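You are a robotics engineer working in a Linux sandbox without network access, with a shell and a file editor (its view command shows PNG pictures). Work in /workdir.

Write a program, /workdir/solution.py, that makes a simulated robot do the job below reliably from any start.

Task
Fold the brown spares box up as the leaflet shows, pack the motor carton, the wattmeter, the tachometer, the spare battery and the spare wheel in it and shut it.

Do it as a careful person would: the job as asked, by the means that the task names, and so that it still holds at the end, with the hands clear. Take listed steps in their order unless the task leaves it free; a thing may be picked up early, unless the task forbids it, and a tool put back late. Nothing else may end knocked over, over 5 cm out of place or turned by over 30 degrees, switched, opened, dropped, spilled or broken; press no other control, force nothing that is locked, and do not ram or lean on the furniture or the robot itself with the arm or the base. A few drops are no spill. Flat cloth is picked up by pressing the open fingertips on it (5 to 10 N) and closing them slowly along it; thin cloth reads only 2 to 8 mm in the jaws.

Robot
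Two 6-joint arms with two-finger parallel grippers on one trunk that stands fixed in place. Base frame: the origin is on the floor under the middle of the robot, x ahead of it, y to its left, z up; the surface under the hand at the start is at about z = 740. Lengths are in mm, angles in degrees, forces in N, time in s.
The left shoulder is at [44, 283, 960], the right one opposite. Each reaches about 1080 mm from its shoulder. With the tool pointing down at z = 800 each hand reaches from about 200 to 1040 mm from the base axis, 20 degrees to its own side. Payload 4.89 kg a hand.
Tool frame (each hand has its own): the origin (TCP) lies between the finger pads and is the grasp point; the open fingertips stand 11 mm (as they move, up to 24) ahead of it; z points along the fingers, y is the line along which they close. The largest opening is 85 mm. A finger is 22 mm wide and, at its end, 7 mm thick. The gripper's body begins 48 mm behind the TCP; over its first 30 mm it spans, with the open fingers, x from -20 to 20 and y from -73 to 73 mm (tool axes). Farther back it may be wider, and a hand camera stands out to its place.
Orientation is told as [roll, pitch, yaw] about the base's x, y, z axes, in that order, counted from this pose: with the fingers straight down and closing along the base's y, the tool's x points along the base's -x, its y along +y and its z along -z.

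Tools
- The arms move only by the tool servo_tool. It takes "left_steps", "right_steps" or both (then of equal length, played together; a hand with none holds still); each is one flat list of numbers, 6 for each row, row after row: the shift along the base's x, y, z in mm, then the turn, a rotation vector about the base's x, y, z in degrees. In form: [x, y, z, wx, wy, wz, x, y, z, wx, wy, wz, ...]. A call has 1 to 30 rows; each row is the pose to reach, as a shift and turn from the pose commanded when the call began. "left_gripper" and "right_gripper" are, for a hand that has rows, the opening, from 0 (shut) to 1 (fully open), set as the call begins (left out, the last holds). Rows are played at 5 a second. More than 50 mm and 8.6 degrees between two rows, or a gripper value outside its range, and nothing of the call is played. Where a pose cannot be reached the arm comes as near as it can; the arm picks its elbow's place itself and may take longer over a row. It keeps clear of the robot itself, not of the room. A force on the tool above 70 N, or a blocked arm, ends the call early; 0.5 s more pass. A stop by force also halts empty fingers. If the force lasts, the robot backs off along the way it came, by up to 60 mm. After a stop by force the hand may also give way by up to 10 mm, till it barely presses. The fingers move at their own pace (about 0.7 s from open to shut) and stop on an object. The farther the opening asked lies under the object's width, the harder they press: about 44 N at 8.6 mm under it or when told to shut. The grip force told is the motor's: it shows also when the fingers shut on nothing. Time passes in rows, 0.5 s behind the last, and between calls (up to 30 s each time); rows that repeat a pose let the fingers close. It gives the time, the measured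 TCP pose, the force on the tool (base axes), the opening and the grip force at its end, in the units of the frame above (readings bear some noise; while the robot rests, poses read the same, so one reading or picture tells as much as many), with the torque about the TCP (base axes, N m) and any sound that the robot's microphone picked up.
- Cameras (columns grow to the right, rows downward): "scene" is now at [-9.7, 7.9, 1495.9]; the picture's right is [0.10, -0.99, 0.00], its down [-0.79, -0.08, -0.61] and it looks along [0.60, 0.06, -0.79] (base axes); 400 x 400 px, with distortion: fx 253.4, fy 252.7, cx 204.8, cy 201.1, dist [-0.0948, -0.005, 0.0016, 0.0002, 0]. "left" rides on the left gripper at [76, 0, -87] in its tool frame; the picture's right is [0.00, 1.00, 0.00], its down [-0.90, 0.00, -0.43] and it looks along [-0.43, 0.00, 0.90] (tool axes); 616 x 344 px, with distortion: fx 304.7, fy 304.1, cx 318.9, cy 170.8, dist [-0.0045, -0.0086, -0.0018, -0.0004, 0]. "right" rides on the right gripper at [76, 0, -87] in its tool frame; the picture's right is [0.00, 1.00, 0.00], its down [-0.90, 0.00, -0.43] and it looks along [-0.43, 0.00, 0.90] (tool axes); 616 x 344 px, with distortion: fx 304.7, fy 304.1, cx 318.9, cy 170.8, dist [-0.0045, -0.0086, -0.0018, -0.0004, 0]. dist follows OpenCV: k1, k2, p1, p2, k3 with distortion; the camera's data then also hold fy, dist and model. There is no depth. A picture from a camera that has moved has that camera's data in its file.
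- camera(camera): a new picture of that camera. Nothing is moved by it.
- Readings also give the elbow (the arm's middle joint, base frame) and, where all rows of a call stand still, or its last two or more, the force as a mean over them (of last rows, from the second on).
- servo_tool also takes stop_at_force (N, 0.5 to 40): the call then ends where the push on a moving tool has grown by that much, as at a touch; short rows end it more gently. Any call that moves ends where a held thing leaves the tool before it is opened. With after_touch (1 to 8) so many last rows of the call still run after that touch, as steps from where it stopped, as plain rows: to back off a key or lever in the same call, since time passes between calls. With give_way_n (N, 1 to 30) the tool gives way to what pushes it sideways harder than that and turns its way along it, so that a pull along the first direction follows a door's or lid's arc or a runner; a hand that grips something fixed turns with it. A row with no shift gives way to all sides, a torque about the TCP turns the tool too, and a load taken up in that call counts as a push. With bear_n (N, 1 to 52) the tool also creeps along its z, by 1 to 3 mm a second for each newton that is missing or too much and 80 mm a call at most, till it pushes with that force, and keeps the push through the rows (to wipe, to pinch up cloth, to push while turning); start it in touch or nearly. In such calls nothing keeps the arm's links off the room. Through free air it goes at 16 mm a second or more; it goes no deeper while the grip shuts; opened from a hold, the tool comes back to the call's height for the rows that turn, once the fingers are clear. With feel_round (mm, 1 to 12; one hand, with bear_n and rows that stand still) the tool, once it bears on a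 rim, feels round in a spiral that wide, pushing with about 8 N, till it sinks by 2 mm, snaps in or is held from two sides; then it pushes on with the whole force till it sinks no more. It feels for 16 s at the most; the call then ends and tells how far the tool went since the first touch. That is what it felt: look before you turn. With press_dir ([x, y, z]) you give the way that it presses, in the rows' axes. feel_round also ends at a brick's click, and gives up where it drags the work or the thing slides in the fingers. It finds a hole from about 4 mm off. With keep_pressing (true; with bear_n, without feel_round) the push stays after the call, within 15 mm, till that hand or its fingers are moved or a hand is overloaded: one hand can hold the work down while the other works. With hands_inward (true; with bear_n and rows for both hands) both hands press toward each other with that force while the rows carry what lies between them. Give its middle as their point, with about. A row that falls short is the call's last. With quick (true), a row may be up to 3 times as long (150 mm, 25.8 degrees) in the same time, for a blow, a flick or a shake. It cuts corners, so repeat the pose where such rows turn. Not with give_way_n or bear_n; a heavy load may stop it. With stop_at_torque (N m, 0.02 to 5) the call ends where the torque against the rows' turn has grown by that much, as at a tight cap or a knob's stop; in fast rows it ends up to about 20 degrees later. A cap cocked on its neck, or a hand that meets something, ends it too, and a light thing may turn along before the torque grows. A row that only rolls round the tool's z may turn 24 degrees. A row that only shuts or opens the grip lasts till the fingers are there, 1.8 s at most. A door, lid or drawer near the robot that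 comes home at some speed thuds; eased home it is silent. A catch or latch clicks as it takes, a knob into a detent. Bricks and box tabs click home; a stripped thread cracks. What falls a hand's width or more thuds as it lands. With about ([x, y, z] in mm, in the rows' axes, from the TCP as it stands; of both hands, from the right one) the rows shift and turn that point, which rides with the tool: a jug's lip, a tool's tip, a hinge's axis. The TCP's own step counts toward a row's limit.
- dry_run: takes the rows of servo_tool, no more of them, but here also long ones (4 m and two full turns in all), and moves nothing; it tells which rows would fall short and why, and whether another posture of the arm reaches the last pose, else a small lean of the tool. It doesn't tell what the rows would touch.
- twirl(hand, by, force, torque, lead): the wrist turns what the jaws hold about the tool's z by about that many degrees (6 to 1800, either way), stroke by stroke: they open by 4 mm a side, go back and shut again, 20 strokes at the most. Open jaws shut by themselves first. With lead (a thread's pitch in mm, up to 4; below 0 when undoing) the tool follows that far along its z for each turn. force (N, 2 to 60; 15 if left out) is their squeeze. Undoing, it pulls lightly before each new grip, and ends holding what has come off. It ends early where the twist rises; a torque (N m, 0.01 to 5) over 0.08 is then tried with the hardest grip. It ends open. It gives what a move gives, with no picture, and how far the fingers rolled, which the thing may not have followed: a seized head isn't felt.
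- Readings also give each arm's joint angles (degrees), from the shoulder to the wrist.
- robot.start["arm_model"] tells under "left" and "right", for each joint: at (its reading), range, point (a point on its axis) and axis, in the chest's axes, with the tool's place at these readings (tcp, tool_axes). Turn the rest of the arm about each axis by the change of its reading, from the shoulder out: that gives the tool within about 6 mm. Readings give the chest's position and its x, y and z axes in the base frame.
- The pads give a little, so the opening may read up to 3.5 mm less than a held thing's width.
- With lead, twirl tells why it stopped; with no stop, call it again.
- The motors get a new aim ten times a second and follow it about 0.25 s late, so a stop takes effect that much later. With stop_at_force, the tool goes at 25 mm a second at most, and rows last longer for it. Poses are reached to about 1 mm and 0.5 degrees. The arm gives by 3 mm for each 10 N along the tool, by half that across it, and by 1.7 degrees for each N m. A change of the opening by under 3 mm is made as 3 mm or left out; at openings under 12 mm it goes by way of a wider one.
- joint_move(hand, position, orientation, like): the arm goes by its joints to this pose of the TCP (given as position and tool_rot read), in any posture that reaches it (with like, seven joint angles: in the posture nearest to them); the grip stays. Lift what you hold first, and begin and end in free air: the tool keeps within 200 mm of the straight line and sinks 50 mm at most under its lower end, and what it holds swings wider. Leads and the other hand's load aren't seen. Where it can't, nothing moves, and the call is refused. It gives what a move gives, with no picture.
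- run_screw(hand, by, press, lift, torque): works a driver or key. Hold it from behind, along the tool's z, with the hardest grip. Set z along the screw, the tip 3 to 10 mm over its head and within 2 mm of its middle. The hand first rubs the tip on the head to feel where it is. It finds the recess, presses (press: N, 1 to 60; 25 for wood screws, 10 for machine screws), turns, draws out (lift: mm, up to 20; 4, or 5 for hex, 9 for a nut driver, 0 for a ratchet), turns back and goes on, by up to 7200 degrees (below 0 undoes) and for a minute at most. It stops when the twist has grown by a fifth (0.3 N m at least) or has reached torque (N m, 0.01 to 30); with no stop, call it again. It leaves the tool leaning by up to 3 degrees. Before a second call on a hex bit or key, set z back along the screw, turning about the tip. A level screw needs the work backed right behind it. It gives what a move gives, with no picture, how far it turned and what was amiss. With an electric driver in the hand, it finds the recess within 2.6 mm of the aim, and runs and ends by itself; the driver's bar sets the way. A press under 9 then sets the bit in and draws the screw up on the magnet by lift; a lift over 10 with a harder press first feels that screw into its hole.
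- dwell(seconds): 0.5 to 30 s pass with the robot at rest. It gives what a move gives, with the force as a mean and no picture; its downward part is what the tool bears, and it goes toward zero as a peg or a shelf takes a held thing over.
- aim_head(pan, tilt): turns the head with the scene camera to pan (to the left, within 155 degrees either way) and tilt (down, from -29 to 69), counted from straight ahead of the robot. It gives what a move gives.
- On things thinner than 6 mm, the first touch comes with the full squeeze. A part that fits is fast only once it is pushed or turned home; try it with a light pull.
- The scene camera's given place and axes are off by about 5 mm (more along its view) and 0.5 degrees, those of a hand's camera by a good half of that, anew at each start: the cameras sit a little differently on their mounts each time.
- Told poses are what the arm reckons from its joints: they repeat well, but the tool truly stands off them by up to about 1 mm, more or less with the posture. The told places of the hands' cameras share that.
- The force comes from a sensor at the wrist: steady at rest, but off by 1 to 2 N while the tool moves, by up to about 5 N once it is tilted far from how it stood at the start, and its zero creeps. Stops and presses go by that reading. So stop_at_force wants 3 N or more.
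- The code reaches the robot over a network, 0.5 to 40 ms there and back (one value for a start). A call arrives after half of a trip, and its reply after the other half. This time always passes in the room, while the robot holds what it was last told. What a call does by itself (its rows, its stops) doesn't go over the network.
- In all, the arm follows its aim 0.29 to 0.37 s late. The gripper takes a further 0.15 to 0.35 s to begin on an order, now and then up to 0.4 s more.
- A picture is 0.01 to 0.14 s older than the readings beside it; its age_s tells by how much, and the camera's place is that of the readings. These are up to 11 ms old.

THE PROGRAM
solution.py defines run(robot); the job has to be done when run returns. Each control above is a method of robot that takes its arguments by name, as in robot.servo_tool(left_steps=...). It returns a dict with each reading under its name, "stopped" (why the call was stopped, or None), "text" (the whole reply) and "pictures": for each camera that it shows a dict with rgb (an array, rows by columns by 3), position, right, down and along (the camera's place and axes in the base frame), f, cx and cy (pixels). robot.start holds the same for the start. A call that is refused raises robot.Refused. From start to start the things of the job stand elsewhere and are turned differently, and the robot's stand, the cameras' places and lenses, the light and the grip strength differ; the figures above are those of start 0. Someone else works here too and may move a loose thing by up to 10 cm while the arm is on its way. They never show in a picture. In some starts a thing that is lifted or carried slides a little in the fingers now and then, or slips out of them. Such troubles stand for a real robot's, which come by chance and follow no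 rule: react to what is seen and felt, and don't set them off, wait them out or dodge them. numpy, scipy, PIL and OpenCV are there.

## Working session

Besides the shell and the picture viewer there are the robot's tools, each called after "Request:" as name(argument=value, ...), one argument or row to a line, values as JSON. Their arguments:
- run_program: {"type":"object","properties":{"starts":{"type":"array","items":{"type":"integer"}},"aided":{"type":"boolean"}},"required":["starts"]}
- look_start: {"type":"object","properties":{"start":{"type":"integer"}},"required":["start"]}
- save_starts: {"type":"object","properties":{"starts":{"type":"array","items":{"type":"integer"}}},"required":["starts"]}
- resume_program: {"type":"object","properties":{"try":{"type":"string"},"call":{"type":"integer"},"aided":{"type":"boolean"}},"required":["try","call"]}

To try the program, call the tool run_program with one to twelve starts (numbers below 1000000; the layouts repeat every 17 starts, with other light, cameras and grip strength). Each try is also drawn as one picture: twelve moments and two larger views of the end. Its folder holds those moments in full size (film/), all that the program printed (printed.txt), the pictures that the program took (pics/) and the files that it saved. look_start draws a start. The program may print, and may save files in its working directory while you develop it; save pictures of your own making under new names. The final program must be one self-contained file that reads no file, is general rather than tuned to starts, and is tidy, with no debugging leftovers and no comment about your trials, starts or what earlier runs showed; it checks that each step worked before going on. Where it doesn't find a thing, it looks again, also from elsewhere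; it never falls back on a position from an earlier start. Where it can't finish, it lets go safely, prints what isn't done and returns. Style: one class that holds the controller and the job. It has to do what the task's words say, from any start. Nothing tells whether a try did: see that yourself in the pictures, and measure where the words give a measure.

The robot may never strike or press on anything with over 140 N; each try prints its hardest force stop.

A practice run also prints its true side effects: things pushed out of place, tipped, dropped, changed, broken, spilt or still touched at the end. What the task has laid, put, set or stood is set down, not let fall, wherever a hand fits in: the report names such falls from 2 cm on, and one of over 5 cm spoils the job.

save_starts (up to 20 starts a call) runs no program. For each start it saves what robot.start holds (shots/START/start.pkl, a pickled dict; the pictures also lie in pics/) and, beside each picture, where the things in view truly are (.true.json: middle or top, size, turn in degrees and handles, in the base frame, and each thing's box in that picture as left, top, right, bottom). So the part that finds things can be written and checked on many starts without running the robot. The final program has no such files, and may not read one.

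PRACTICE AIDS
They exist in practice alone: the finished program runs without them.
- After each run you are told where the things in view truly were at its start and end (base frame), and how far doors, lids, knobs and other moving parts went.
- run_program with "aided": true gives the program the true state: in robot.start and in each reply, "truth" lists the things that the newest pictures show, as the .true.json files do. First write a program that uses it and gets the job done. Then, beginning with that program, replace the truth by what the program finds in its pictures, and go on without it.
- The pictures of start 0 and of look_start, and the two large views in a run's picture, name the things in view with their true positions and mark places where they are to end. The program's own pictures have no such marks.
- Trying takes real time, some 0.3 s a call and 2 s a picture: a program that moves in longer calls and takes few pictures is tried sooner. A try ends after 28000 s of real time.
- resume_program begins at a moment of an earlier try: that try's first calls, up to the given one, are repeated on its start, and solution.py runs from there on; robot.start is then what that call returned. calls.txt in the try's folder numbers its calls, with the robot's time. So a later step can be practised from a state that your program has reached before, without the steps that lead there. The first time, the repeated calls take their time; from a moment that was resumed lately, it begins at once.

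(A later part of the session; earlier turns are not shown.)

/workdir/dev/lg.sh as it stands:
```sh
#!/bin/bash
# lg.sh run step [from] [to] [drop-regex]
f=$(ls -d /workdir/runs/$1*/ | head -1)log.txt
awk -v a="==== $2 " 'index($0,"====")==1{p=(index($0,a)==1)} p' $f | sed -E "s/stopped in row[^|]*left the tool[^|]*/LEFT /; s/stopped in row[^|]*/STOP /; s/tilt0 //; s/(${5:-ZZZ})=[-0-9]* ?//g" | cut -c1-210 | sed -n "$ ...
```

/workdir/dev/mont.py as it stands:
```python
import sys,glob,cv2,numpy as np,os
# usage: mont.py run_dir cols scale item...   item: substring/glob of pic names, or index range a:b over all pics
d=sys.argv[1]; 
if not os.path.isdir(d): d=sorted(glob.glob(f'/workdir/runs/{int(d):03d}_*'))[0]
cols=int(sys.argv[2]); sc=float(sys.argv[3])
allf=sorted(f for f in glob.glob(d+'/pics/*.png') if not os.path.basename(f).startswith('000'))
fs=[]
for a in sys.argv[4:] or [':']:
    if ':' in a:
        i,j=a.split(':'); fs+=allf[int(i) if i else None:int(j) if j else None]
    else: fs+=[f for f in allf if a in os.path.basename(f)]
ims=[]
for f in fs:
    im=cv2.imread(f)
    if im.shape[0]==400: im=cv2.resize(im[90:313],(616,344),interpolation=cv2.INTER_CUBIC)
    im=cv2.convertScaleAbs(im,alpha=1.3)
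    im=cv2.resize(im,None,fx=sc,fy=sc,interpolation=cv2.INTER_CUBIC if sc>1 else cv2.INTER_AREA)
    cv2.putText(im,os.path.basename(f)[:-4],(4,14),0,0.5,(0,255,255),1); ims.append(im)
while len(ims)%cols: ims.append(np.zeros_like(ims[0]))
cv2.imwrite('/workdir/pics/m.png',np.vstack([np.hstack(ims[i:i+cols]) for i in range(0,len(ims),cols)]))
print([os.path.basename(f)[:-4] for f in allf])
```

Request:
resume_program(
  try="039_start4",
  call=93,
  aided=true,
)

```text
start 4: the program ran to its end; ended at 290 s after 45 calls; force stops 0; side effects: none; picture: runs/041_start4/film.png
truly, at the start (base frame, mm): brown spares box middle [696.0, -43.0, 756.0], turned -180.0 degrees; motor carton middle [783.0, 311.0, 766.0], turned -90.0 degrees; brown spares box inside top [696.0, -45.0, 758.0], turned -180.0 degrees; wattmeter middle [693.0, 310.0, 765.0], turned -90.0 degrees; tachometer middle [603.0, 309.0, 765.0], turned -90.0 degrees; spare battery middle [871.0, 191.0, 761.0], turned 80.0 degrees; spare wheel middle [614.0, 211.0, 763.0], turned -90.0 degrees; brown spares box right back ear middle [579.0, -167.0, 756.0], turned to 0.0 degrees (shut 90.0, open 0.0); brown spares box right side middle [577.0, -44.0, 756.0], turned to 0.0 degrees (shut 90.0, open 0.0); brown spares box right lid wing middle [590.0, -289.0, 756.0], turned to 0.0 degrees (shut 90.0, open 0.0); brown spares box back wall middle [697.0, -167.0, 756.0], turned to -0.0 degrees (shut 90.0, open 0.0); packing board middle [691.0, -85.0, 747.0], turned -90.0 degrees; brown spares box lid middle [698.0, -285.0, 756.0], turned to 0.0 degrees (shut 90.0, open 0.0); brown spares box right front ear middle [577.0, 78.0, 756.0], turned to -0.0 degrees (shut 90.0, open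 0.0); brown spares box front wall middle [695.0, 80.0, 756.0], turned to -0.0 degrees (shut 90.0, open 0.0); brown spares box left back ear middle [815.0, -165.0, 756.0], turned to 0.0 degrees (shut 90.0, open 0.0)
truly, at the end (base frame, mm): brown spares box middle [662.0, -71.0, 756.0], turned -180.0 degrees; motor carton middle [783.0, 310.0, 766.0], turned -90.0 degrees; brown spares box inside top [662.0, -73.0, 758.0], turned -180.0 degrees; wattmeter middle [693.0, 310.0, 765.0], turned -90.0 degrees; tachometer middle [603.0, 309.0, 765.0], turned -90.0 degrees; spare battery middle [873.0, 191.0, 760.0], turned 83.0 degrees; spare wheel middle [614.0, 211.0, 763.0], turned -90.0 degrees; brown spares box wall top middle [661.0, 22.0, 810.0], turned to 82.7 degrees (shut 90.0, open 0.0); brown spares box right front ear middle [599.0, 22.0, 784.0], turned to 89.6 degrees (shut 90.0, open 0.0); brown spares box inner wall middle [662.0, 18.0, 784.0], turned to 96.5 degrees (shut 90.0, open 0.0); brown spares box front wall middle [661.0, 26.0, 783.0], turned to 89.5 degrees (shut 90.0, open 0.0); brown spares box right back ear middle [600.0, -168.0, 784.0], turned to 84.7 degrees (shut 90.0, open 0.0); brown spares box left back ear middle [726.0, -167.0, 784.0], turned to 84.0 degrees (shut 90.0, open 0.0); brown spares box back wall middle [663.0, -194.0, 757.0], turned to 0.2 degrees (shut 90.0, open 0.0); brown spares box right side middle [570.0, -72.0, 783.0], turned to 89.0 degrees (shut 90.0, open 0.0); packing board middle [691.0, -85.0, 747.0], turned -90.0 degrees
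truly, parts that move: brown spares box right back ear turns from 90 (shut) to 0 (open) degrees: 0 at the start, 0 to 84.8 on the way, 84.7 at the end; brown spares box right side turns from 90 (shut) to 0 (open) degrees: 0 at the start, 0 to 89 on the way, 89 at the end; brown spares box right lid wing turns from 90 (shut) to 0 (open) degrees: 0 at the start, 0 to 0 on the way, 0 at the end; brown spares box back wall turns from 90 (shut) to 0 (open) degrees: -0 at the start, -0 to 0.3 on the way, 0.2 at the end; brown spares box lid turns from 90 (shut) to 0 (open) degrees: 0 at the start, -0.3 to 0 on the way, -0.3 at the end; brown spares box right front ear turns from 90 (shut) to 0 (open) degrees: -0 at the start, -0 to 89.6 on the way, 89.6 at the end; brown spares box front wall turns from 90 (shut) to 0 (open) degrees: -0 at the start, -0 to 93.4 on the way, 89.5 at the end; brown spares box left back ear turns from 90 (shut) to 0 (open) degrees: 0 at the start, 0 to 84.1 on the way, 84 at the end
The box is folded, packed and shut.
t=290
```

```bash
cd /workdir; dev/lg.sh 041 6 17 44 'BW|[LR]BE'
```

```text
 14 243.8 fold_front_wal L tip[-0.1 94.4 93.8] F[0.7 3.1 1.9] o44.4 | err[-2.1 -1.5 -0.1] FW=92 IW=9 LFE=100 LS=80 RS=80 WT=10
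 15 246.4 fold_front_wal L tip[ 0.4 60.9 66.8] F[0.9 3.3 3.2] o54.4 | err[-2.1 -1.5 -0.1] FW=93 IW=13 LFE=111 LS=80 RS=80 WT=58
 16 249.4 fold_front_wal L tip[-27.   75.3  68.1] F[1.6 0.9 2.6] o54.4 | err[-2.1 -1.5 -0.1] FW=93 IW=12 LFE=111 LS=80 RS=80 WT=59
 17 250.2 fold_front_wal L tip[-27.2  77.7  68. ] F[ 0.5 -1.2  4. ] o54.7 | err[-2.1 -1.5 -0.1] FW=93 IW=12 LFE=110 LS=80 RS=80 WT=59
 18 251.1 fold_front_wal L tip[-27.1  81.   67.3] F[-0.2 -1.3  3.8] o54.7 | err[-2.1 -1.5 -0.1] FW=92 IW=12 LFE=109 LS=80 RS=80 WT=60
 19 251.9 fold_front_wal L tip[-27.4  82.6  66.5] F[ 0.4 -1.7  5.5] o54.7 | err[-2.1 -1.5 -0.1] FW=92 IW=12 LFE=109 LS=80 RS=80 WT=60
 20 252.8 fold_front_wal L tip[-27.3  81.   62.9] F[ 0.8 -0.1  7.5] o54.7 | err[-2.1 -1.5 -0.1] FW=93 IW=15 LFE=111 LS=82 RS=82 WT=61
 21 254.0 fold_front_wal L tip[-27.2  78.6  58.6] F[-0.5 -0.4  9.6] o55.6 | err[-2.1 -1.5 -0.1] FW=93 IW=23 LFE=111 LS=82 RS=82 WT=58
 22 255.2 fold_front_wal L tip[-27.2  78.6  54.5] F[-2.1 -1.4  9.6] o55.6 | err[-2.1 -1.5 -0.1] FW=92 IW=32 LFE=111 LS=83 RS=83 WT=55
 23 256.5 fold_front_wal L tip[-26.9  76.4  51.5] F[-2.2 -2.1 12.1] o50.3 | err[-2.1 -1.5 -0.1] FW=92 IW=36 LFE=110 LS=85 RS=85 WT=58
 24 257.7 fold_front_wal L tip[-26.8  76.1  50.5] F[-4.2  1.1 17.8] o44.9 | err[-2.1 -1.5 -0.1] FW=91 IW=48 LFE=109 LS=85 RS=85 WT=51
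 25 259.5 fold_front_wal L tip[-26.7  77.3  48.9] F[-3.8  4.6 22.6] o42.0 | err[-2.1 -1.5 -0.1] FW=91 IW=58 LFE=108 LS=86 RS=86 WT=45
 26 260.7 fold_front_wal L tip[-26.7  78.6  46.1] F[-4.2  5.  26.5] o40.0 | err[-2.1 -1.5 -0.1] FW=91 IW=75 LFE=105 LS=86 RS=86 WT=34
 27 261.9 fold_front_wal L tip[-26.6  83.   34.1] F[0.3 6.9 9.4] o32.5 | err[-2.1 -1.5 -0.1] FW=91 IW=80 LFE=95 LS=87 RS=88 WT=53
 28 262.9 fold_front_wal L tip[-26.4  84.8  30.7] F[0.6 5.  8.6] o29.2 | err[-2.1 -1.5 -0.1] FW=91 IW=84 LFE=93 LS=87 RS=88 WT=58
 29 265.4 fold_front_wal L tip[-27.2  89.9  26.8] F[-0.  11.8  5.2] o18.4 | err[-2.1 -1.5 -0.1] FW=90 IW=106 LFE=91 LS=87 RS=87 WT=56
 30 266.4 fold_front_wal L tip[-27.3  89.2  25.4] F[-0.1  3.5  6.6] o20.1 | err[-2.1 -1.5 -0.1] FW=90 IW=105 LFE=91 LS=87 RS=87 WT=55
 31 268.1 fold_front_wal L tip[-27.   91.5  25.2] F[-1.4  6.6  6.7] o15.1 | err[-2.1 -1.5 -0.1] FW=90 IW=114 LFE=90 LS=88 RS=88 WT=54
 32 270.1 lock_tabs      L tip[-39.1  92.2  16.8] F[4.7 6.6 2.1] o12.8 | err[-2.1 -1.5 -0.1] FW=90 IW=119 LFE=90 LS=88 RS=88 WT=55
 33 272.1 lock_tabs      L tip[-37.8  92.   25.9] F[ 1.   6.  -2.6] o12.8 | err[-2.1 -0.5 -0.1] FW=90 IW=120 LFE=90 LS=88 RS=88 WT=54
 34 274.2 lock_tabs      L tip[-37.8  93.6  26. ] F[ 2.2 10.2 -3.6] o9.2 | err[-2.1 -0.5 -0.1] FW=90 IW=120 LFE=90 LS=88 RS=88 WT=59
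 35 275.6 lock_tabs      L tip[-37.6  93.6  24.5] F[-1.8 12.6 20.7] o9.2 | err[-2.1 -0.5 -0.1] FW=90 IW=119 LFE=90 LS=88 RS=88 WT=60
 36 276.9 lock_tabs      L tip[-35.9  93.4  18.9] F[-4.1 12.8 30.1] o9.5 | err[-2.1 -0.5 -0.1] FW=90 IW=115 LFE=90 LS=88 RS=88 WT=65
 37 278.1 lock_tabs      L tip[-35.1  93.3  15.4] F[-7.9 14.9 36.2] o9.5 | err[-2.1 -0.5 -0.1] FW=90 IW=109 LFE=90 LS=88 RS=88 WT=71
 38 279.1 lock_tabs      L tip[-34.3  93.3  12.7] F[-7.5 15.8 40.2] o9.5 heard: click, click | err[-2.1 -0.5 -0.1] FW=90 IW=101 LFE=90 LS=89 RS=89 WT=80
 39 281.1 lock_tabs      L tip[-33.3  90.2  10.5] F[-6.4  8.7 33.3] o14.8 | err[-2.1 -0.5 -0.1] FW=90 IW=95 LFE=90 LS=89 RS=89 WT=84
 40 282.5 lock_tabs      L tip[-36.9  90.7  35.2] F[ 3.8  0.1 -3.8] o14.5 LEFT | err[-2.1 -0.5 -0.1] FW=90 IW=96 LFE=90 LS=89 RS=89 WT=83
 41 283.9 lock_tabs      L tip[-37.4  91.9  37.7] F[ 3.7 -1.2 -3.7] o40.5 | err[-2.1 -0.5 -0.1] FW=90 IW=96 LFE=90 LS=89 RS=89 WT=83
```

```bash
cd /workdir && for s in 0 1; do grep -E "fold_panel|====|!!!!" runs/039_start$s/log.txt | grep -A2 -E "side|wing|flap" | grep -v '^--' | sed -E 's/tilt0//' | cut -c1-150 | grep -v "====.*\(room\|ears\|stand\)"; done; dev/lg.sh 039_start1 13 8 20 'XX|[LR][BF]E|[LR]S|FW|IW|WT'
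```

```text
==== 1 fold the near side (call 23)
 36  78.4 fold_panel     R tip[-64.5 -24.8  20.8] F[-0.7 -0.2 11.9] o61.2 | err[-1.8 -0.  -0.5]  RBE=-28 RFE=-28 RS=147
 37  79.5 fold_panel     R tip[-94.1 -25.   34.1] F[-0.5 -0.2  0.7] o60.1 stopped in row 3 (right hand): the held thing left the tool; the commanded p
==== 3 fold the far side (call 39)
 52 113.9 fold_panel     R tip[ 69.3 -24.8  19.6] F[ 9.8 -0.4  6.3] o60.5 | err[0.7 0.2 0.5]  LBE=-27 LFE=-27 LS=146 RFE=-12 RS=85
 53 115.5 fold_panel     R tip[134.7 -25.1  27.8] F[0.2 0.2 0.1] o60.1 | err[0.7 0.2 0.5]  LBE=-11 LFE=-11 LS=85 RFE=-12 RS=85
==== 10 fold the near wing (call 156)
169 383.8 fold_panel     R tip[ -65.3 -268.1    8.6] F[-1.4 -0.8  3.1] o60.5 | err[-2.1  1.5  0.5]  LBE=84 LS=89 LF=1 RBE=84 RLW=160
170 385.5 fold_panel     R tip[-126.7 -267.7   21.6] F[-0.3  0.5  0.2] o60.1 | err[-2.1  1.5  0.5]  LBE=84 LS=89 LF=1 RBE=84 RLW=94
==== 11 fold the far wing (call 172)
186 427.2 fold_panel     R tip[  66.1 -268.2    7.7] F[ 2.3 -0.7  2.4] o60.5 | err[-3.3  1.5  0.5]  LBE=84 LLW=162 LF=1 RBE=84 RLW=94 RS=89
187 429.8 fold_panel     R tip[ 125.5 -267.9   20.1] F[-1.1  0.3 -0.3] o60.1 | err[-3.3  1.5  0.5]  LBE=84 LLW=95 LF=1 RBE=84 RLW=94 RS=89
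==== 12 fold the flap (call 189)
203 472.5 fold_panel     R tip[  -0.3 -328.1   25.9] F[ 0.2 -3.2  0.3] o60.1 | err[-2.5 -0.  -0.2]  LBE=84 LLW=95 LS=89 LF=120 RBE=84 RLW=94
204 474.1 fold_panel     R tip[  -0.5 -372.1   21.5] F[-0.6  0.4 -0.2] o60.1 | err[-2.5  1.  -0.2]  LBE=84 LLW=95 LS=89 LF=69 RBE=84 RLW=94
==== 1 fold the near side (call 23)
 36  78.2 fold_panel     R tip[-67.6 -24.2  18.4] F[-8.5 -0.3  7.4] o61.2 | err[-2.2 -0.7 -0.3]  RBE=-28 RFE=-28 RS=147
 37  79.8 fold_panel     R tip[-135.8  -24.3   28.4] F[0.3 0.9 0.3] o60.4 | err[-2.2 -0.7 -0.3]  RBE=-12 RFE=-12 RS=85
==== 3 fold the far side (call 39)
 52 114.4 fold_panel     R tip[ 69.4 -24.8  19.2] F[ 9.3 -0.7  6.3] o60.8 | err[-0.4  0.2  1.2]  LBE=-26 LFE=-26 LS=146 RFE=-12 RS=85
 53 116.0 fold_panel     R tip[135.6 -24.5  27.3] F[-0.1 -0.2 -0.4] o60.4 | err[-0.4  0.2  1.2]  LBE=-10 LFE=-10 LS=84 RFE=-12 RS=85
==== 10 fold the near wing (call 144)
158 363.6 fold_panel     R tip[ -65.1 -267.4    8.8] F[-0.9 -0.1  3.6] o60.0 | err[-2.7  1.3 -0.1]  LBE=84 LS=89 LF=1 RBE=84 RLW=159
159 365.2 fold_panel     R tip[-126.4 -267.3   21.9] F[ 0.1  0.6 -0.1] o60.0 | err[-2.7  1.3 -0.1]  LBE=84 LS=89 LF=1 RBE=84 RLW=93
==== 11 fold the far wing (call 161)
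175 406.8 fold_panel     R tip[  66.1 -268.3    8.1] F[ 3.5 -1.3  1.9] o60.0 | err[-3.9  2.3  1. ]  LBE=84 LLW=161 LF=1 RBE=84 RLW=93 RS=89
176 408.4 fold_panel     R tip[ 126.  -268.3   20.2] F[-0.1  0.1 -0.6] o60.0 | err[-3.9  2.3  1. ]  LBE=84 LLW=94 LF=1 RBE=84 RLW=93 RS=89
==== 12 fold the flap (call 178)
192 451.5 fold_panel     R tip[   0.4 -327.9   25.2] F[ 0.6 -3.2 -0.5] o59.7 | err[-2.   0.7  0.3]  LBE=84 LLW=94 LS=89 LF=122 RBE=84 RLW=93
193 453.1 fold_panel     R tip[   0.5 -370.9   21. ] F[0.4 0.6 0. ] o60.0 | err[-2.   1.7  0.3]  LBE=84 LLW=94 LS=89 LF=70 RBE=84 RLW=93
200 471.6 pin            L tip[  0.3 -25.2  12.2] F[-0.8 -1.1 -0.2] o0.0 | err[-0.4  0.9  0.3] LF=70 
201 473.5 pin            L tip[  0.1 -25.1   3.7] F[-7.9  3.6 25.5] o0.0 | err[-0.4  0.9  0.3] LF=70 
202 PIC right
    FIT [ 652.8 -117.2    0.3] (35, 0) NBE=83 FBE=81 BW=1 L=-0 NW=93 F=71 | err[-0.2  1.8  0.3] LF=70 
203 474.4 lift_edge      R tip[   0.5 -372.2    5.7] F[ 0.1  0.5 -0.5] o60.0 | err[-0.2  1.8  0.3] LF=70 
204 476.6 lift_edge      R tip[   0.6 -370.5   -5. ] F[-0.  -0.5  1.1] o60.0 STOP | err[-1.2  1.8  0.3] LF=70 
205 480.9 lift_edge      R tip[   0.5 -352.3   -4.9] F[ 0.1 -0.1  0.8] o60.0 | err[-1.2  1.8  0.3] LF=90 
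!!!! RuntimeError('the edge was not where it was seen')
206 483.3 withdraw       R tip[   1.2 -351.8  109.5] F[-0.8  0.2 -0.7] o60.0 | err[-1.2  1.8  0.3] BW=6 LF=70 
207 484.7 withdraw       L tip[  0.1 -25.9  96.1] F[-0.8 -0.2 -1.7] o0.0 | err[-1.2  1.8  0.3] LF=70 
208 487.4 make_room      L tip[-59.7 259.7 170.4] F[ 0.1 -1.2 -0.3] o0.0 | err[-1.2  1.8  0.3] BW=6 LLW=94 L=2 LF=70 RLW=93 
209 492.6 picture_from   R tip[-59.9 -90.4 219.5] F[-0.4 -0.1 -0.3] o84.7 | err[-1.2  1.8  0.3] BW=6 RLW=93 
210 PIC right
```

```bash
cd /workdir && dev/lg.sh 039_start1 19 1 60 'XX|[LR][BF]E|[LR]S|FW|IW|WT|[LR]LW|BW|L|F' | cut -c1-220; python3 dev/mont.py runs/039_start1 3 0.7 -9:
```

```text
==== 19 pack the spare battery (call 267)
268 618.6 pick_spare     L tip[ 86.4 244.1  84.4] F[-0.2 -0.7 -0.9] o85.1 | err[ 0.3 -3.6 -0.3] L
269 PIC left
    SPARES
270 622.5 picture_from   L tip[ -0.4 259.4 220.3] F[ 0.3 -0.6 -1.1] o85.1 | err[ 0.3 -3.6 -0.3] L
271 PIC left
    SPARES cart[-49.5  21.3]e[ -0.5 -12.9  -0.4] watt[ 58.7 -54.4]e[ 1.6 -8.4  0.9] tach[-57.8 -55.7]e[ -0.9 -10.   -1.3] batt[ 84.8 245.4]e[ 0.3 -4.3  0.6] whee[-88.8 262.8]e[  0.4  -2.9 -88.2]
272 626.4 pick_spare     L tip[ 85.5 245.8  84.9] F[-0.5 -0.5 -0.1] o85.1 | err[ 0.3 -3.6 -0.3] L
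273 PIC left
    SPARES
274 630.3 picture_from   L tip[ -0.2 259.8 220.2] F[-0.1 -1.1 -0.3] o85.1 | err[ 0.3 -3.6 -0.3] L
275 PIC left
    SPARES cart[-49.7  20.8]e[ -0.7 -13.5  -0.4] watt[ 58.4 -53.9]e[ 1.3 -7.9 -1.6] tach[-57.5 -55.2]e[-0.6 -9.5 -1.3] batt[ 85.3 245.7]e[ 0.7 -4.   0.9] whee[-88.5 262.9]e[  0.7  -2.8 -88.2]
276 634.2 pick_spare     L tip[ 85.6 245.7  84.7] F[-0.2 -0.4 -1. ] o85.1 | err[ 0.3 -3.6 -0.3] L
277 PIC left
    SPARES
278 638.1 picture_from   L tip[  0.3 259.9 220.3] F[-0.1 -0.9 -1.6] o85.1 | err[ 0.3 -3.6 -0.3] L
279 PIC left
    SPARES cart[-49.2  21.6]e[ -0.2 -12.6  -0.4] watt[ 58.7 -53.2]e[ 1.6 -7.2 -1.6] batt[ 84.9 245.8]e[ 0.3 -3.9  0.2] whee[-88.5 262.6]e[ 0.7 -3.1 -4.2]
280 642.0 pick_spare     L tip[ 84.2 245.8  85. ] F[-0.9  0.1  0.2] o85.1 | err[ 0.3 -3.6 -0.3] L
281 PIC left
    SPARES
!!!! RuntimeError('the spare battery does not keep its place')
282 643.1 withdraw       L tip[ 84.1 245.8 110.3] F[ 0.9 -1.2 -0.9] o85.1 | err[ 0.3 -3.6 -0.3] L
283 645.3 withdraw       R tip[  -2.2 -381.3  110.3] F[-2.3 -0.4 -0.8] o60.0 | err[ 0.3 -3.6 -0.3] L
284 649.2 picture_from   L tip[  0.1 259.8 219.8] F[ 0.1 -0.8 -1.3] o85.1 | err[ 0.3 -3.6 -0.3] L
285 PIC left
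    SPARES cart[-49.4  21.1]e[ -0.4 -13.1   0.2] watt[ 58.6 -55.2]e[ 1.5 -9.1  0. ] tach[-57.6 -55.7]e[ -0.7 -10.   -1.1] batt[ 85.2 245.6]e[ 0.7 -4.1  0.7] whee[-88.5 262.8]e[ 0.7 -2.9 -3.9]
286 653.1 pick_spare     L tip[ 85.8 245.6  84.4] F[-0.4 -0.9 -0.5] o85.1 | err[ 0.3 -3.6 -0.3] L
287 PIC left
    SPARES batt[ 79.2 249.5]e[-5.4 -0.3  0. ]
288 654.4 pick_spare     L tip[ 78.9 249.2  80.6] F[ 0.1 -1.  -0.5] o54.3 | err[ 0.3 -3.6 -0.3] L
289 655.9 pick_spare     L tip[ 78.7 249.3  32.6] F[-0.1 -0.7 -0.3] o54.3 | err[ 0.3 -3.6 -0.3] L
290 657.7 pick_spare     L tip[ 78.5 249.    5. ] F[ 0.1 -1.1 -0.7] o54.3 | err[ 0.3 -3.6 -0.3] L
291 660.6 pick_spare     L tip[ 78.5 249.    4.9] F[-0.2 -1.1 -0.6] o0.0 | err[ 0.3 -3.6 -0.3] L
292 662.6 pick_spare     L tip[ 78.5 249.    4.9] F[-0.  -1.3 -0.6] o46.0 | err[ 0.3 -3.6 -0.3] L
!!!! RuntimeError('the spare battery was not gripped squarely')
293 664.1 withdraw       L tip[ 79.  248.9 109.4] F[ 0.3 -0.6 -1.1] o46.0 | err[ 0.3 -3.6 -0.3] L
294 666.4 pick_spare     L tip[ 79.  249.9  85.4] F[-0.4  0.  -0.2] o85.1 | err[ 0.3 -3.6 -0.3] L
295 PIC left
    SPARES batt[ 96.4 310.8]e[0.1 0.3 0.3]
296 668.3 pick_spare     L tip[ 96.5 310.5  84.9] F[ 0.1 -1.  -0.4] o85.1 | err[ 0.3 -3.6 -0.3] L
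297 PIC left
    SPARES
298 672.2 picture_from   L tip[  0.6 260.4 220.4] F[ 0.3 -0.  -1.5] o85.1 | err[ 0.3 -3.6 -0.3] L
299 PIC left
    SPARES cart[-49.4  21.1]e[ -0.4 -13.1  -0.1] watt[ 58.9 -53.9]e[ 1.8 -7.9  0.4] tach[-57.7 -55.7]e[ -0.8 -10.   -1.2] batt[ 96.5 306.9]e[ 0.2 -3.6  0.6] whee[-88.4 262.6]e[  0.8  -3.1 -88. ]
300 676.1 pick_spare     L tip[ 95.8 306.9  84.6] F[ 0.7 -0.4 -0.6] o85.1 | err[ 0.3 -3.6 -0.3] L
301 PIC left
    SPARES
302 680.0 picture_from   L tip[  0.6 259.8 219.9] F[ 0.3 -0.5 -1.1] o85.1 | err[ 0.3 -3.6 -0.3] L
303 PIC left
    SPARES cart[-49.1  21. ]e[ -0.1 -13.2   0.6] watt[ 58.9 -54. ]e[ 1.8 -8.  -1.4] tach[-57.1 -54.8]e[-0.2 -9.1 -1.2] batt[ 95.5 307.2]e[-0.8 -3.4 -0.9] whee[-88.5 263.2]e[  0.8  -2.4 -88. ]
304 683.9 pick_spare     L tip[ 95.3 307.4  85.3] F[-0.1 -0.4 -0.6] o85.1 | err[ 0.3 -3.6 -0.3] L
305 PIC left
    SPARES
!!!! RuntimeError('the spare battery does not keep its place')
306 685.0 withdraw       L tip[ 95.1 307.3 109.6] F[ 0.8 -0.3 -0.8] o85.1 | err[ 0.3 -3.6 -0.3] L
['002_right', '005_right', '007_right', '010_right', '012_right', '020_left', '023_left', '025_left', '028_left', '030_right', '036_right', '052_right', '057_right', '075_left', '080_left', '092_right', '097_right', '111_left', '115_left', '153_right', '158_right', '166_right', '180_right', '184_right', '199_right', '203_right', '218_right', '223_right', '237_right', '241_right', '250_right', '254_right', '263_right', '269_left', '271_left', '277_left', '283_left', '290_left', '296_left', '303_left', '313_left', '315_left', '317_left', '320_left', '322_left', '324_left', '326_left', '330_left', '332_left', '341_left', '343_left', '345_left', '347_left', '349_left', '351_left']
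```

```bash
cd /workdir && python3 dev/mont.py runs/039_start1 3 0.75 269_ 271_ 313_ 315_ 332_ 341_ >/dev/null; dev/lg.sh 039_start1 13 15 16; dev/lg.sh 039_start0 13 11 15;  dev/lg.sh 039_start1 14;  dev/lg.sh 039_start1 15 1 30 'XX|[LR][BF]E|[LR]S|FW|IW|WT|[LR]LW|LF'
```

```text
!!!! RuntimeError('the edge was not where it was seen')
206 483.3 withdraw       R tip[   1.2 -351.8  109.5] F[-0.8  0.2 -0.7] o60.0 | err[-1.2  1.8  0.3] BW=6 FW=90 IW=97 LBE=84 LS=89 LF=70 RBE=84 RS=89
    FIT [ 613.7 -127.    -0.4] (34, 0) NBE=83 FBE=81 BW=0 L=-0 NW=94 FW=99 F=70 | err[-0.3  1.  -0.4] FW=90 IW=96 LBE=84 LS=89 LF=69 RBE=84 RS=89
214 495.1 lift_edge      R tip[   0.2 -372.3    5.6] F[-0.6  0.4 -0.3] o60.1 | err[-0.3  1.  -0.4] FW=90 IW=96 LBE=84 LS=89 LF=69 RBE=84 RS=89
215 497.4 lift_edge      R tip[   0.3 -371.2   -4.5] F[-0.7  0.1 -0.3] o60.1 STOP | err[-0.3  1.  -0.4] FW=90 IW=96 LBE=84 LS=89 LF=69 RBE=84 RS=89
216 501.6 lift_edge      R tip[   0.4 -347.8   -4.7] F[ 1.1 -8.9  0.3] o60.5 | err[-0.3  1.  -0.4] IW=96 LBE=84 LS=89 LF=95 RBE=84 RS=89
217 506.5 lift_edge      R tip[  -0.9 -346.1   20.1] F[ 0.5 -8.6  0.8] o60.1 | err[-0.3  1.  -0.4] BW=4 IW=96 LBE=84 LS=89 L=4 LF=91 RBE=84 RS=89
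==== 14 look into the box (call 225)
226 538.1 picture_from   L tip[  0.2  69.8 169.4] F[ 0.1 -0.3 -1.2] o85.1 | err[-1.6  0.6 -0.4] FW=90 IW=98 LFE=90 LS=89 L=3 LF=70 RFE=90 RS=89 WT=82
227 PIC left
    FIT [ 655.3 -122.6    0.7] (131, 0) NBE=83 FBE=81 BW=33 L=6 NW=95 FW=97 F=71 | err[ 0.3 -3.6 -0.3] FW=90 IW=98 LFE=90 LS=89 L=3 LF=70 RFE=90 RS=89 WT=82
    SPARES
==== 15 pack the motor carton (call 227)
228 541.1 pick_spare     L tip[ 82.  361.   85.2] F[-0.1 -0.9  0.4] o85.1 | err[ 0.3 -3.6 -0.3] BW=36 L=3 
229 PIC left
    SPARES cart[ 83.3 356.4]e[ 0.5 -3.3  0.8] watt[ -6.7 359.3]e[ 0.4 -2.4  0.3] batt[ 85.9 244.2]e[ 1.3 -5.5  0.1] whee[-88.8 262.5]e[  0.4  -3.2 -17.4]
230 542.4 pick_spare     L tip[ 83.7 356.8  79.8] F[-0.8 -0.8 -0.5] o65.2 | err[ 0.3 -3.6 -0.3] BW=36 L=3 
231 543.9 pick_spare     L tip[ 83.5 356.6  33.2] F[-0.3 -0.1 -0.2] o65.2 | err[ 0.3 -3.6 -0.3] BW=36 L=3 
232 545.8 pick_spare     L tip[ 83.8 356.7   4.4] F[-0.1 -0.2 -0.2] o65.2 | err[ 0.3 -3.6 -0.3] BW=36 L=3 
233 548.2 pick_spare     L tip[ 83.8 356.8   4.4] F[-0.2  0.   0. ] o44.8 | err[ 0.3 -3.6 -0.3] BW=36 L=3 
234 552.3 pack_spare     L tip[-47.   33.   80.1] F[ 0.3 -0.3 -1.4] o44.8 | err[ 0.3 -3.6 -0.3] 
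235 PIC left
236 555.3 set_down       L tip[-47.1  33.2  21.3] F[ 0.7 -0.  -0.9] o44.8 | err[ 0.3 -3.6 -0.3] 
237 557.4 set_down       L tip[-46.7  32.9   7.5] F[-0.1 -0.8  1.4] o44.8 STOP | err[ 0.3 -3.6 -0.3] 
238 559.3 set_down       L tip[-46.7  32.9   7.6] F[-0.3 -0.9  0.4] o52.1 | err[ 0.3 -3.6 -0.3] 
239 560.6 set_down       L tip[-46.9  32.9  80.1] F[ 0.1 -0.9 -1.4] o52.1 | err[ 0.3 -3.6 -0.3] 
```

View /workdir/pics/m.png

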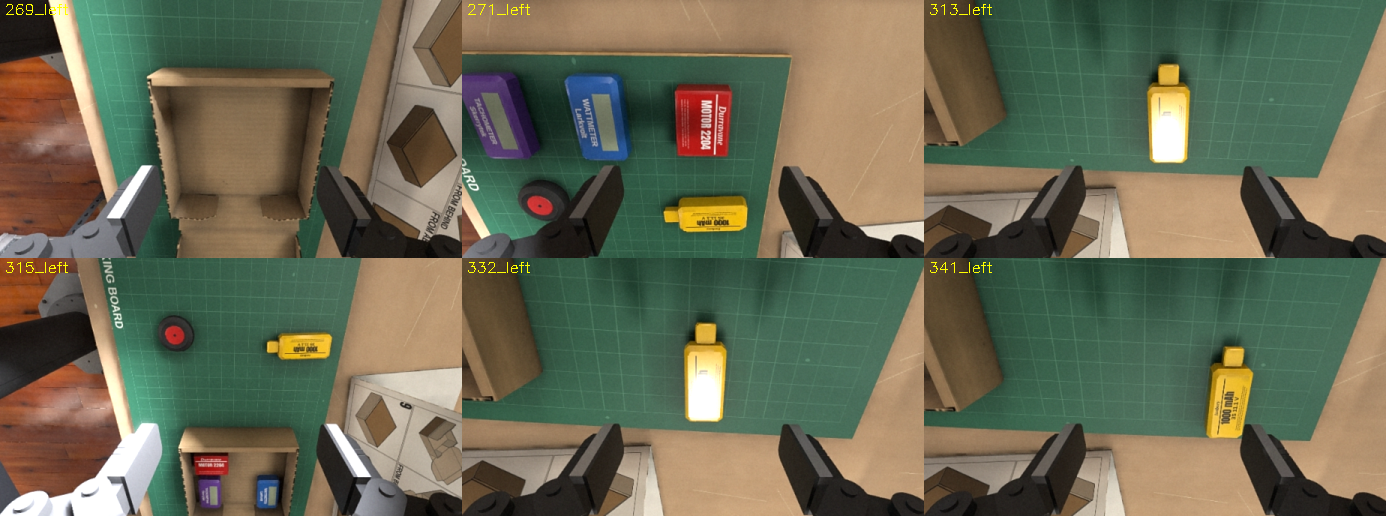

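```bash
cd /workdir && for s in 0 13; do dev/lg.sh 039_start$s 4 8 16 'XX|[LR]BE|[LR]S' | cut -c1-130; done; dev/lg.sh 039_start0 22 1 30 'XX|[LR][BF]E|[LR]S|FW|IW|WT'; dev/lg.sh 039_start0 21;  grep -E "PLACE|PIN" runs/039_start13/log.txt
```

```text
 60 131.8 pin            R tip[  0.3 -65.6  12.7] F[0.4 1.8 0.4] o0.0 | err[-0.7 -0.9 -0.2] RFE=-12 
 61 133.6 pin            R tip[  0.3 -65.5   2.8] F[-4.5  2.4 18.7] o0.0 | err[-0.7 -0.9 -0.2] RFE=-12 
 62 PIC left
    FIT [ 607.9 -152.7    5.7] (14, 0) NS=85 NFE=-10 NBE=-13 FS=86 FFE=-10 FBE=-13 | err[ 0.9 -0.7 -0.3] RFE=-12 
 64 141.3 fold_ears      L tip[-62.9  66.9  22.5] F[1.1 1.  0. ] o0.0 | err[-0.1 -0.7 -0.3] RFE=149 
 65 142.9 fold_ears      L tip[-75.5 133.2  23. ] F[ 0.5  0.2 -0.3] o0.0 | err[-0.1 -0.7 -0.3] RFE=85
 66 145.8 fold_ears      L tip[131.9 135.7  23.1] F[0.8 0.4 0.2] o0.0 | err[-0.1 -0.7 -0.3] LFE=-11 
 67 152.5 fold_ears      L tip[61.7 66.7 21.8] F[0.1 1.5 0. ] o0.0 | err[-0.1  0.3 -0.3] LFE=148 
 68 155.1 fold_ears      L tip[ 74.7 133.   20.8] F[ 0.6  0.4 -0.1] o0.0 | err[-0.1  0.3 -0.3] LFE=83 
 69 157.9 pin            R tip[ -0.4 -64.6  12.7] F[ 1.1 -0.3  0. ] o0.0 | err[-0.5 -0.8 -0.2] RFE=-12 
 70 159.9 pin            R tip[  0.3 -64.7   2.6] F[-5.9 -0.6 20.4] o0.0 | err[-0.5 -0.8 -0.2] RFE=-12 
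 71 PIC left
    FIT [ 713.6 -121.8    0.7] (30, 0) NS=84 NFE=-11 NBE=-13 FS=86 FFE=-10 FBE=-12 | err[ 0.6 -0.8 -0.3] RFE=-12 
 73 167.6 fold_ears      L tip[-62.4  66.6  22.7] F[-0.2  0.6  0.5] o0.0 | err[-0.4 -0.8 -0.3] RFE=148 
 74 169.3 fold_ears      L tip[-75.2 132.4  22.6] F[-0.2 -0.5  0.3] o0.0 | err[-0.4 -0.8 -0.3] RFE=85 
 75 172.2 fold_ears      L tip[131.8 135.1  22.3] F[-0.4 -0.3 -0.2] o0.0 | err[-0.4 -0.8 -0.3] LFE=-11 
 76 178.9 fold_ears      L tip[62.4 67.1 22.6] F[-1.2  1.5  0.3] o0.0 | err[-0.4 -0.8 -0.3] LFE=148 RFE=85 
 77 180.7 fold_ears      L tip[ 74.9 132.7  21.7] F[-1.8  0.  -0.2] o0.0 | err[-0.4 -0.8 -0.3] LFE=84 
==== 22 shut the lid (call 292)
293 654.5 picture_from   L tip[ -0.2  70.2 170. ] F[0.3 0.2 0.5] o85.1 | err[ 0.4 -0.2 -0.2] L=3 LF=69 
294 PIC left
    FIT [ 615.4 -127.2   -0.2] (150, 0) NBE=84 FBE=81 BW=36 L=5 NW=96 F=70 | err[ 0.4 -0.2 -0.2] L=3 LF=69 
295 658.3 shut_lid       L tip[  0.5 108.9  12.5] F[0.2 0.7 2.5] o0.0 | err[ 0.4 -0.2 -0.2] LF=69 
296 660.2 shut_lid       R tip[   0.1 -387.1   12.2] F[0.8 3.  2. ] o0.0 | err[ 0.4 -0.2 -0.2] LF=69 
297 661.8 shut_lid       R tip[   0.5 -320.4   12.2] F[0.9 2.6 2. ] o0.0 | err[ 0.4 -0.2 -0.2] L=3 LF=69 
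298 666.3 shut_lid       R tip[  0.7 -42.1 204.4] F[0.3 1.7 1.2] o0.0 | err[ 0.4 -0.2 -0.2] LLW=95 L=21 LF=69 RLW=94 
299 670.8 shut_lid       R tip[  0.6  51.6 115.3] F[0.7 2.7 2.5] o0.0 | err[ 0.4 -0.2 -0.2] LLW=95 L=69 LF=69 RLW=93 
300 674.5 shut_lid       L tip[-0.3 95.2 56.5] F[0.1 2.5 0.6] o0.0 | err[ 0.4 -0.2 -0.2] LLW=95 L=69 LF=97 RLW=93 
301 676.9 shut_lid       R tip[ 0.3 58.8 87.9] F[0.8 1.2 3.6] o0.0 | err[ 0.4 -0.2 -0.2] LLW=95 L=81 LF=99 RLW=93 
302 678.2 shut_lid       L tip[  0.1 135.5  58.6] F[0.8 0.8 1.3] o0.0 | err[ 0.4 -0.2 -0.2] LLW=95 L=82 LF=94 RLW=93 
304 686.7 shut_lid       R tip[ 0.5 60.9 60.3] F[0.7 2.8 2.7] o0.0 | err[ 0.4 -0.2 -0.2] LLW=95 L=93 LF=87 RLW=93 
305 688.0 shut_lid       R tip[  0.7  60.8 119.9] F[0.7 2.8 1.7] o0.0 | err[ 0.4 -0.2 -0.2] LLW=95 L=93 LF=87 RLW=93 
307 697.0 picture_from   R tip[ -0.6  10.  140.1] F[-0.4 -0.5  0.1] o85.1 | err[ 0.4 -0.2 -0.2] LLW=95 L=93 LF=87 RLW=93 
308 PIC right
    FIT [ 616.8 -128.1   -0.3] (74, 0) BW=88 L=92 | err[ 1.8 -1.1 -0.3] LLW=95 L=93 LF=87 RLW=93 
309 698.3 withdraw       L tip[ -1.6 136.4 109.3] F[0.5 0.9 1.1] o0.0 | err[ 1.8 -1.1 -0.3] LLW=95 L=93 LF=87 RLW=93 
==== 21 check the packing (call 290)
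291 652.7 picture_from   L tip[ -0.1  70.  170. ] F[0.2 0.6 0.3] o85.1 | err[ 0.4  0.1 -0.1] FW=90 IW=96 LFE=90 LS=89 L=3 LF=69 RFE=90 RS=89 WT=83
292 PIC left
    FIT [ 615.4 -127.2   -0.2] (148, 0) NBE=83 FBE=81 BW=34 L=5 NW=96 FW=99 F=70 | err[ 0.4 -0.2 -0.2] FW=90 IW=96 LFE=90 LS=89 L=3 LF=69 RFE=90 RS=89 WT=83
    SPARES cart[-48.1  31.1]e[-0.6 -1.9 -0.2] watt[ 58.3 -50.5]e[ 1.5 -1.9  1.6] tach[-57.6 -50.9]e[-0.4 -0.9  0.8] batt[  0.7 -45. ]e[-0.1 -0.2 -0.7] whee[29.7 45.1]e[ -0.8  -0.2 -45.2]
    PIN left [35. 65.  6.] [  0. -25.  -0.] strain -111
    PLACE [ 714.3 -121.4    1.4] [-73.8 -99.3]
    PIN left [-30.  65.   6.] [  0. -25.  -0.] strain -193
    PIN right [  0.  -65.    5.4] [ 0. 20. -0.] strain -241
    PIN left [ 0.  30.   5.4] [  0. -20.  -0.] strain -135
    PIN right [  0.  -50.    5.4] [ 0. 20. -0.] strain -236
    PIN right [  0.  -50.    5.4] [ 0. 20. -0.] strain -234
    PIN right [  0.  -50.    5.4] [ 0. 20. -0.] strain -233
```

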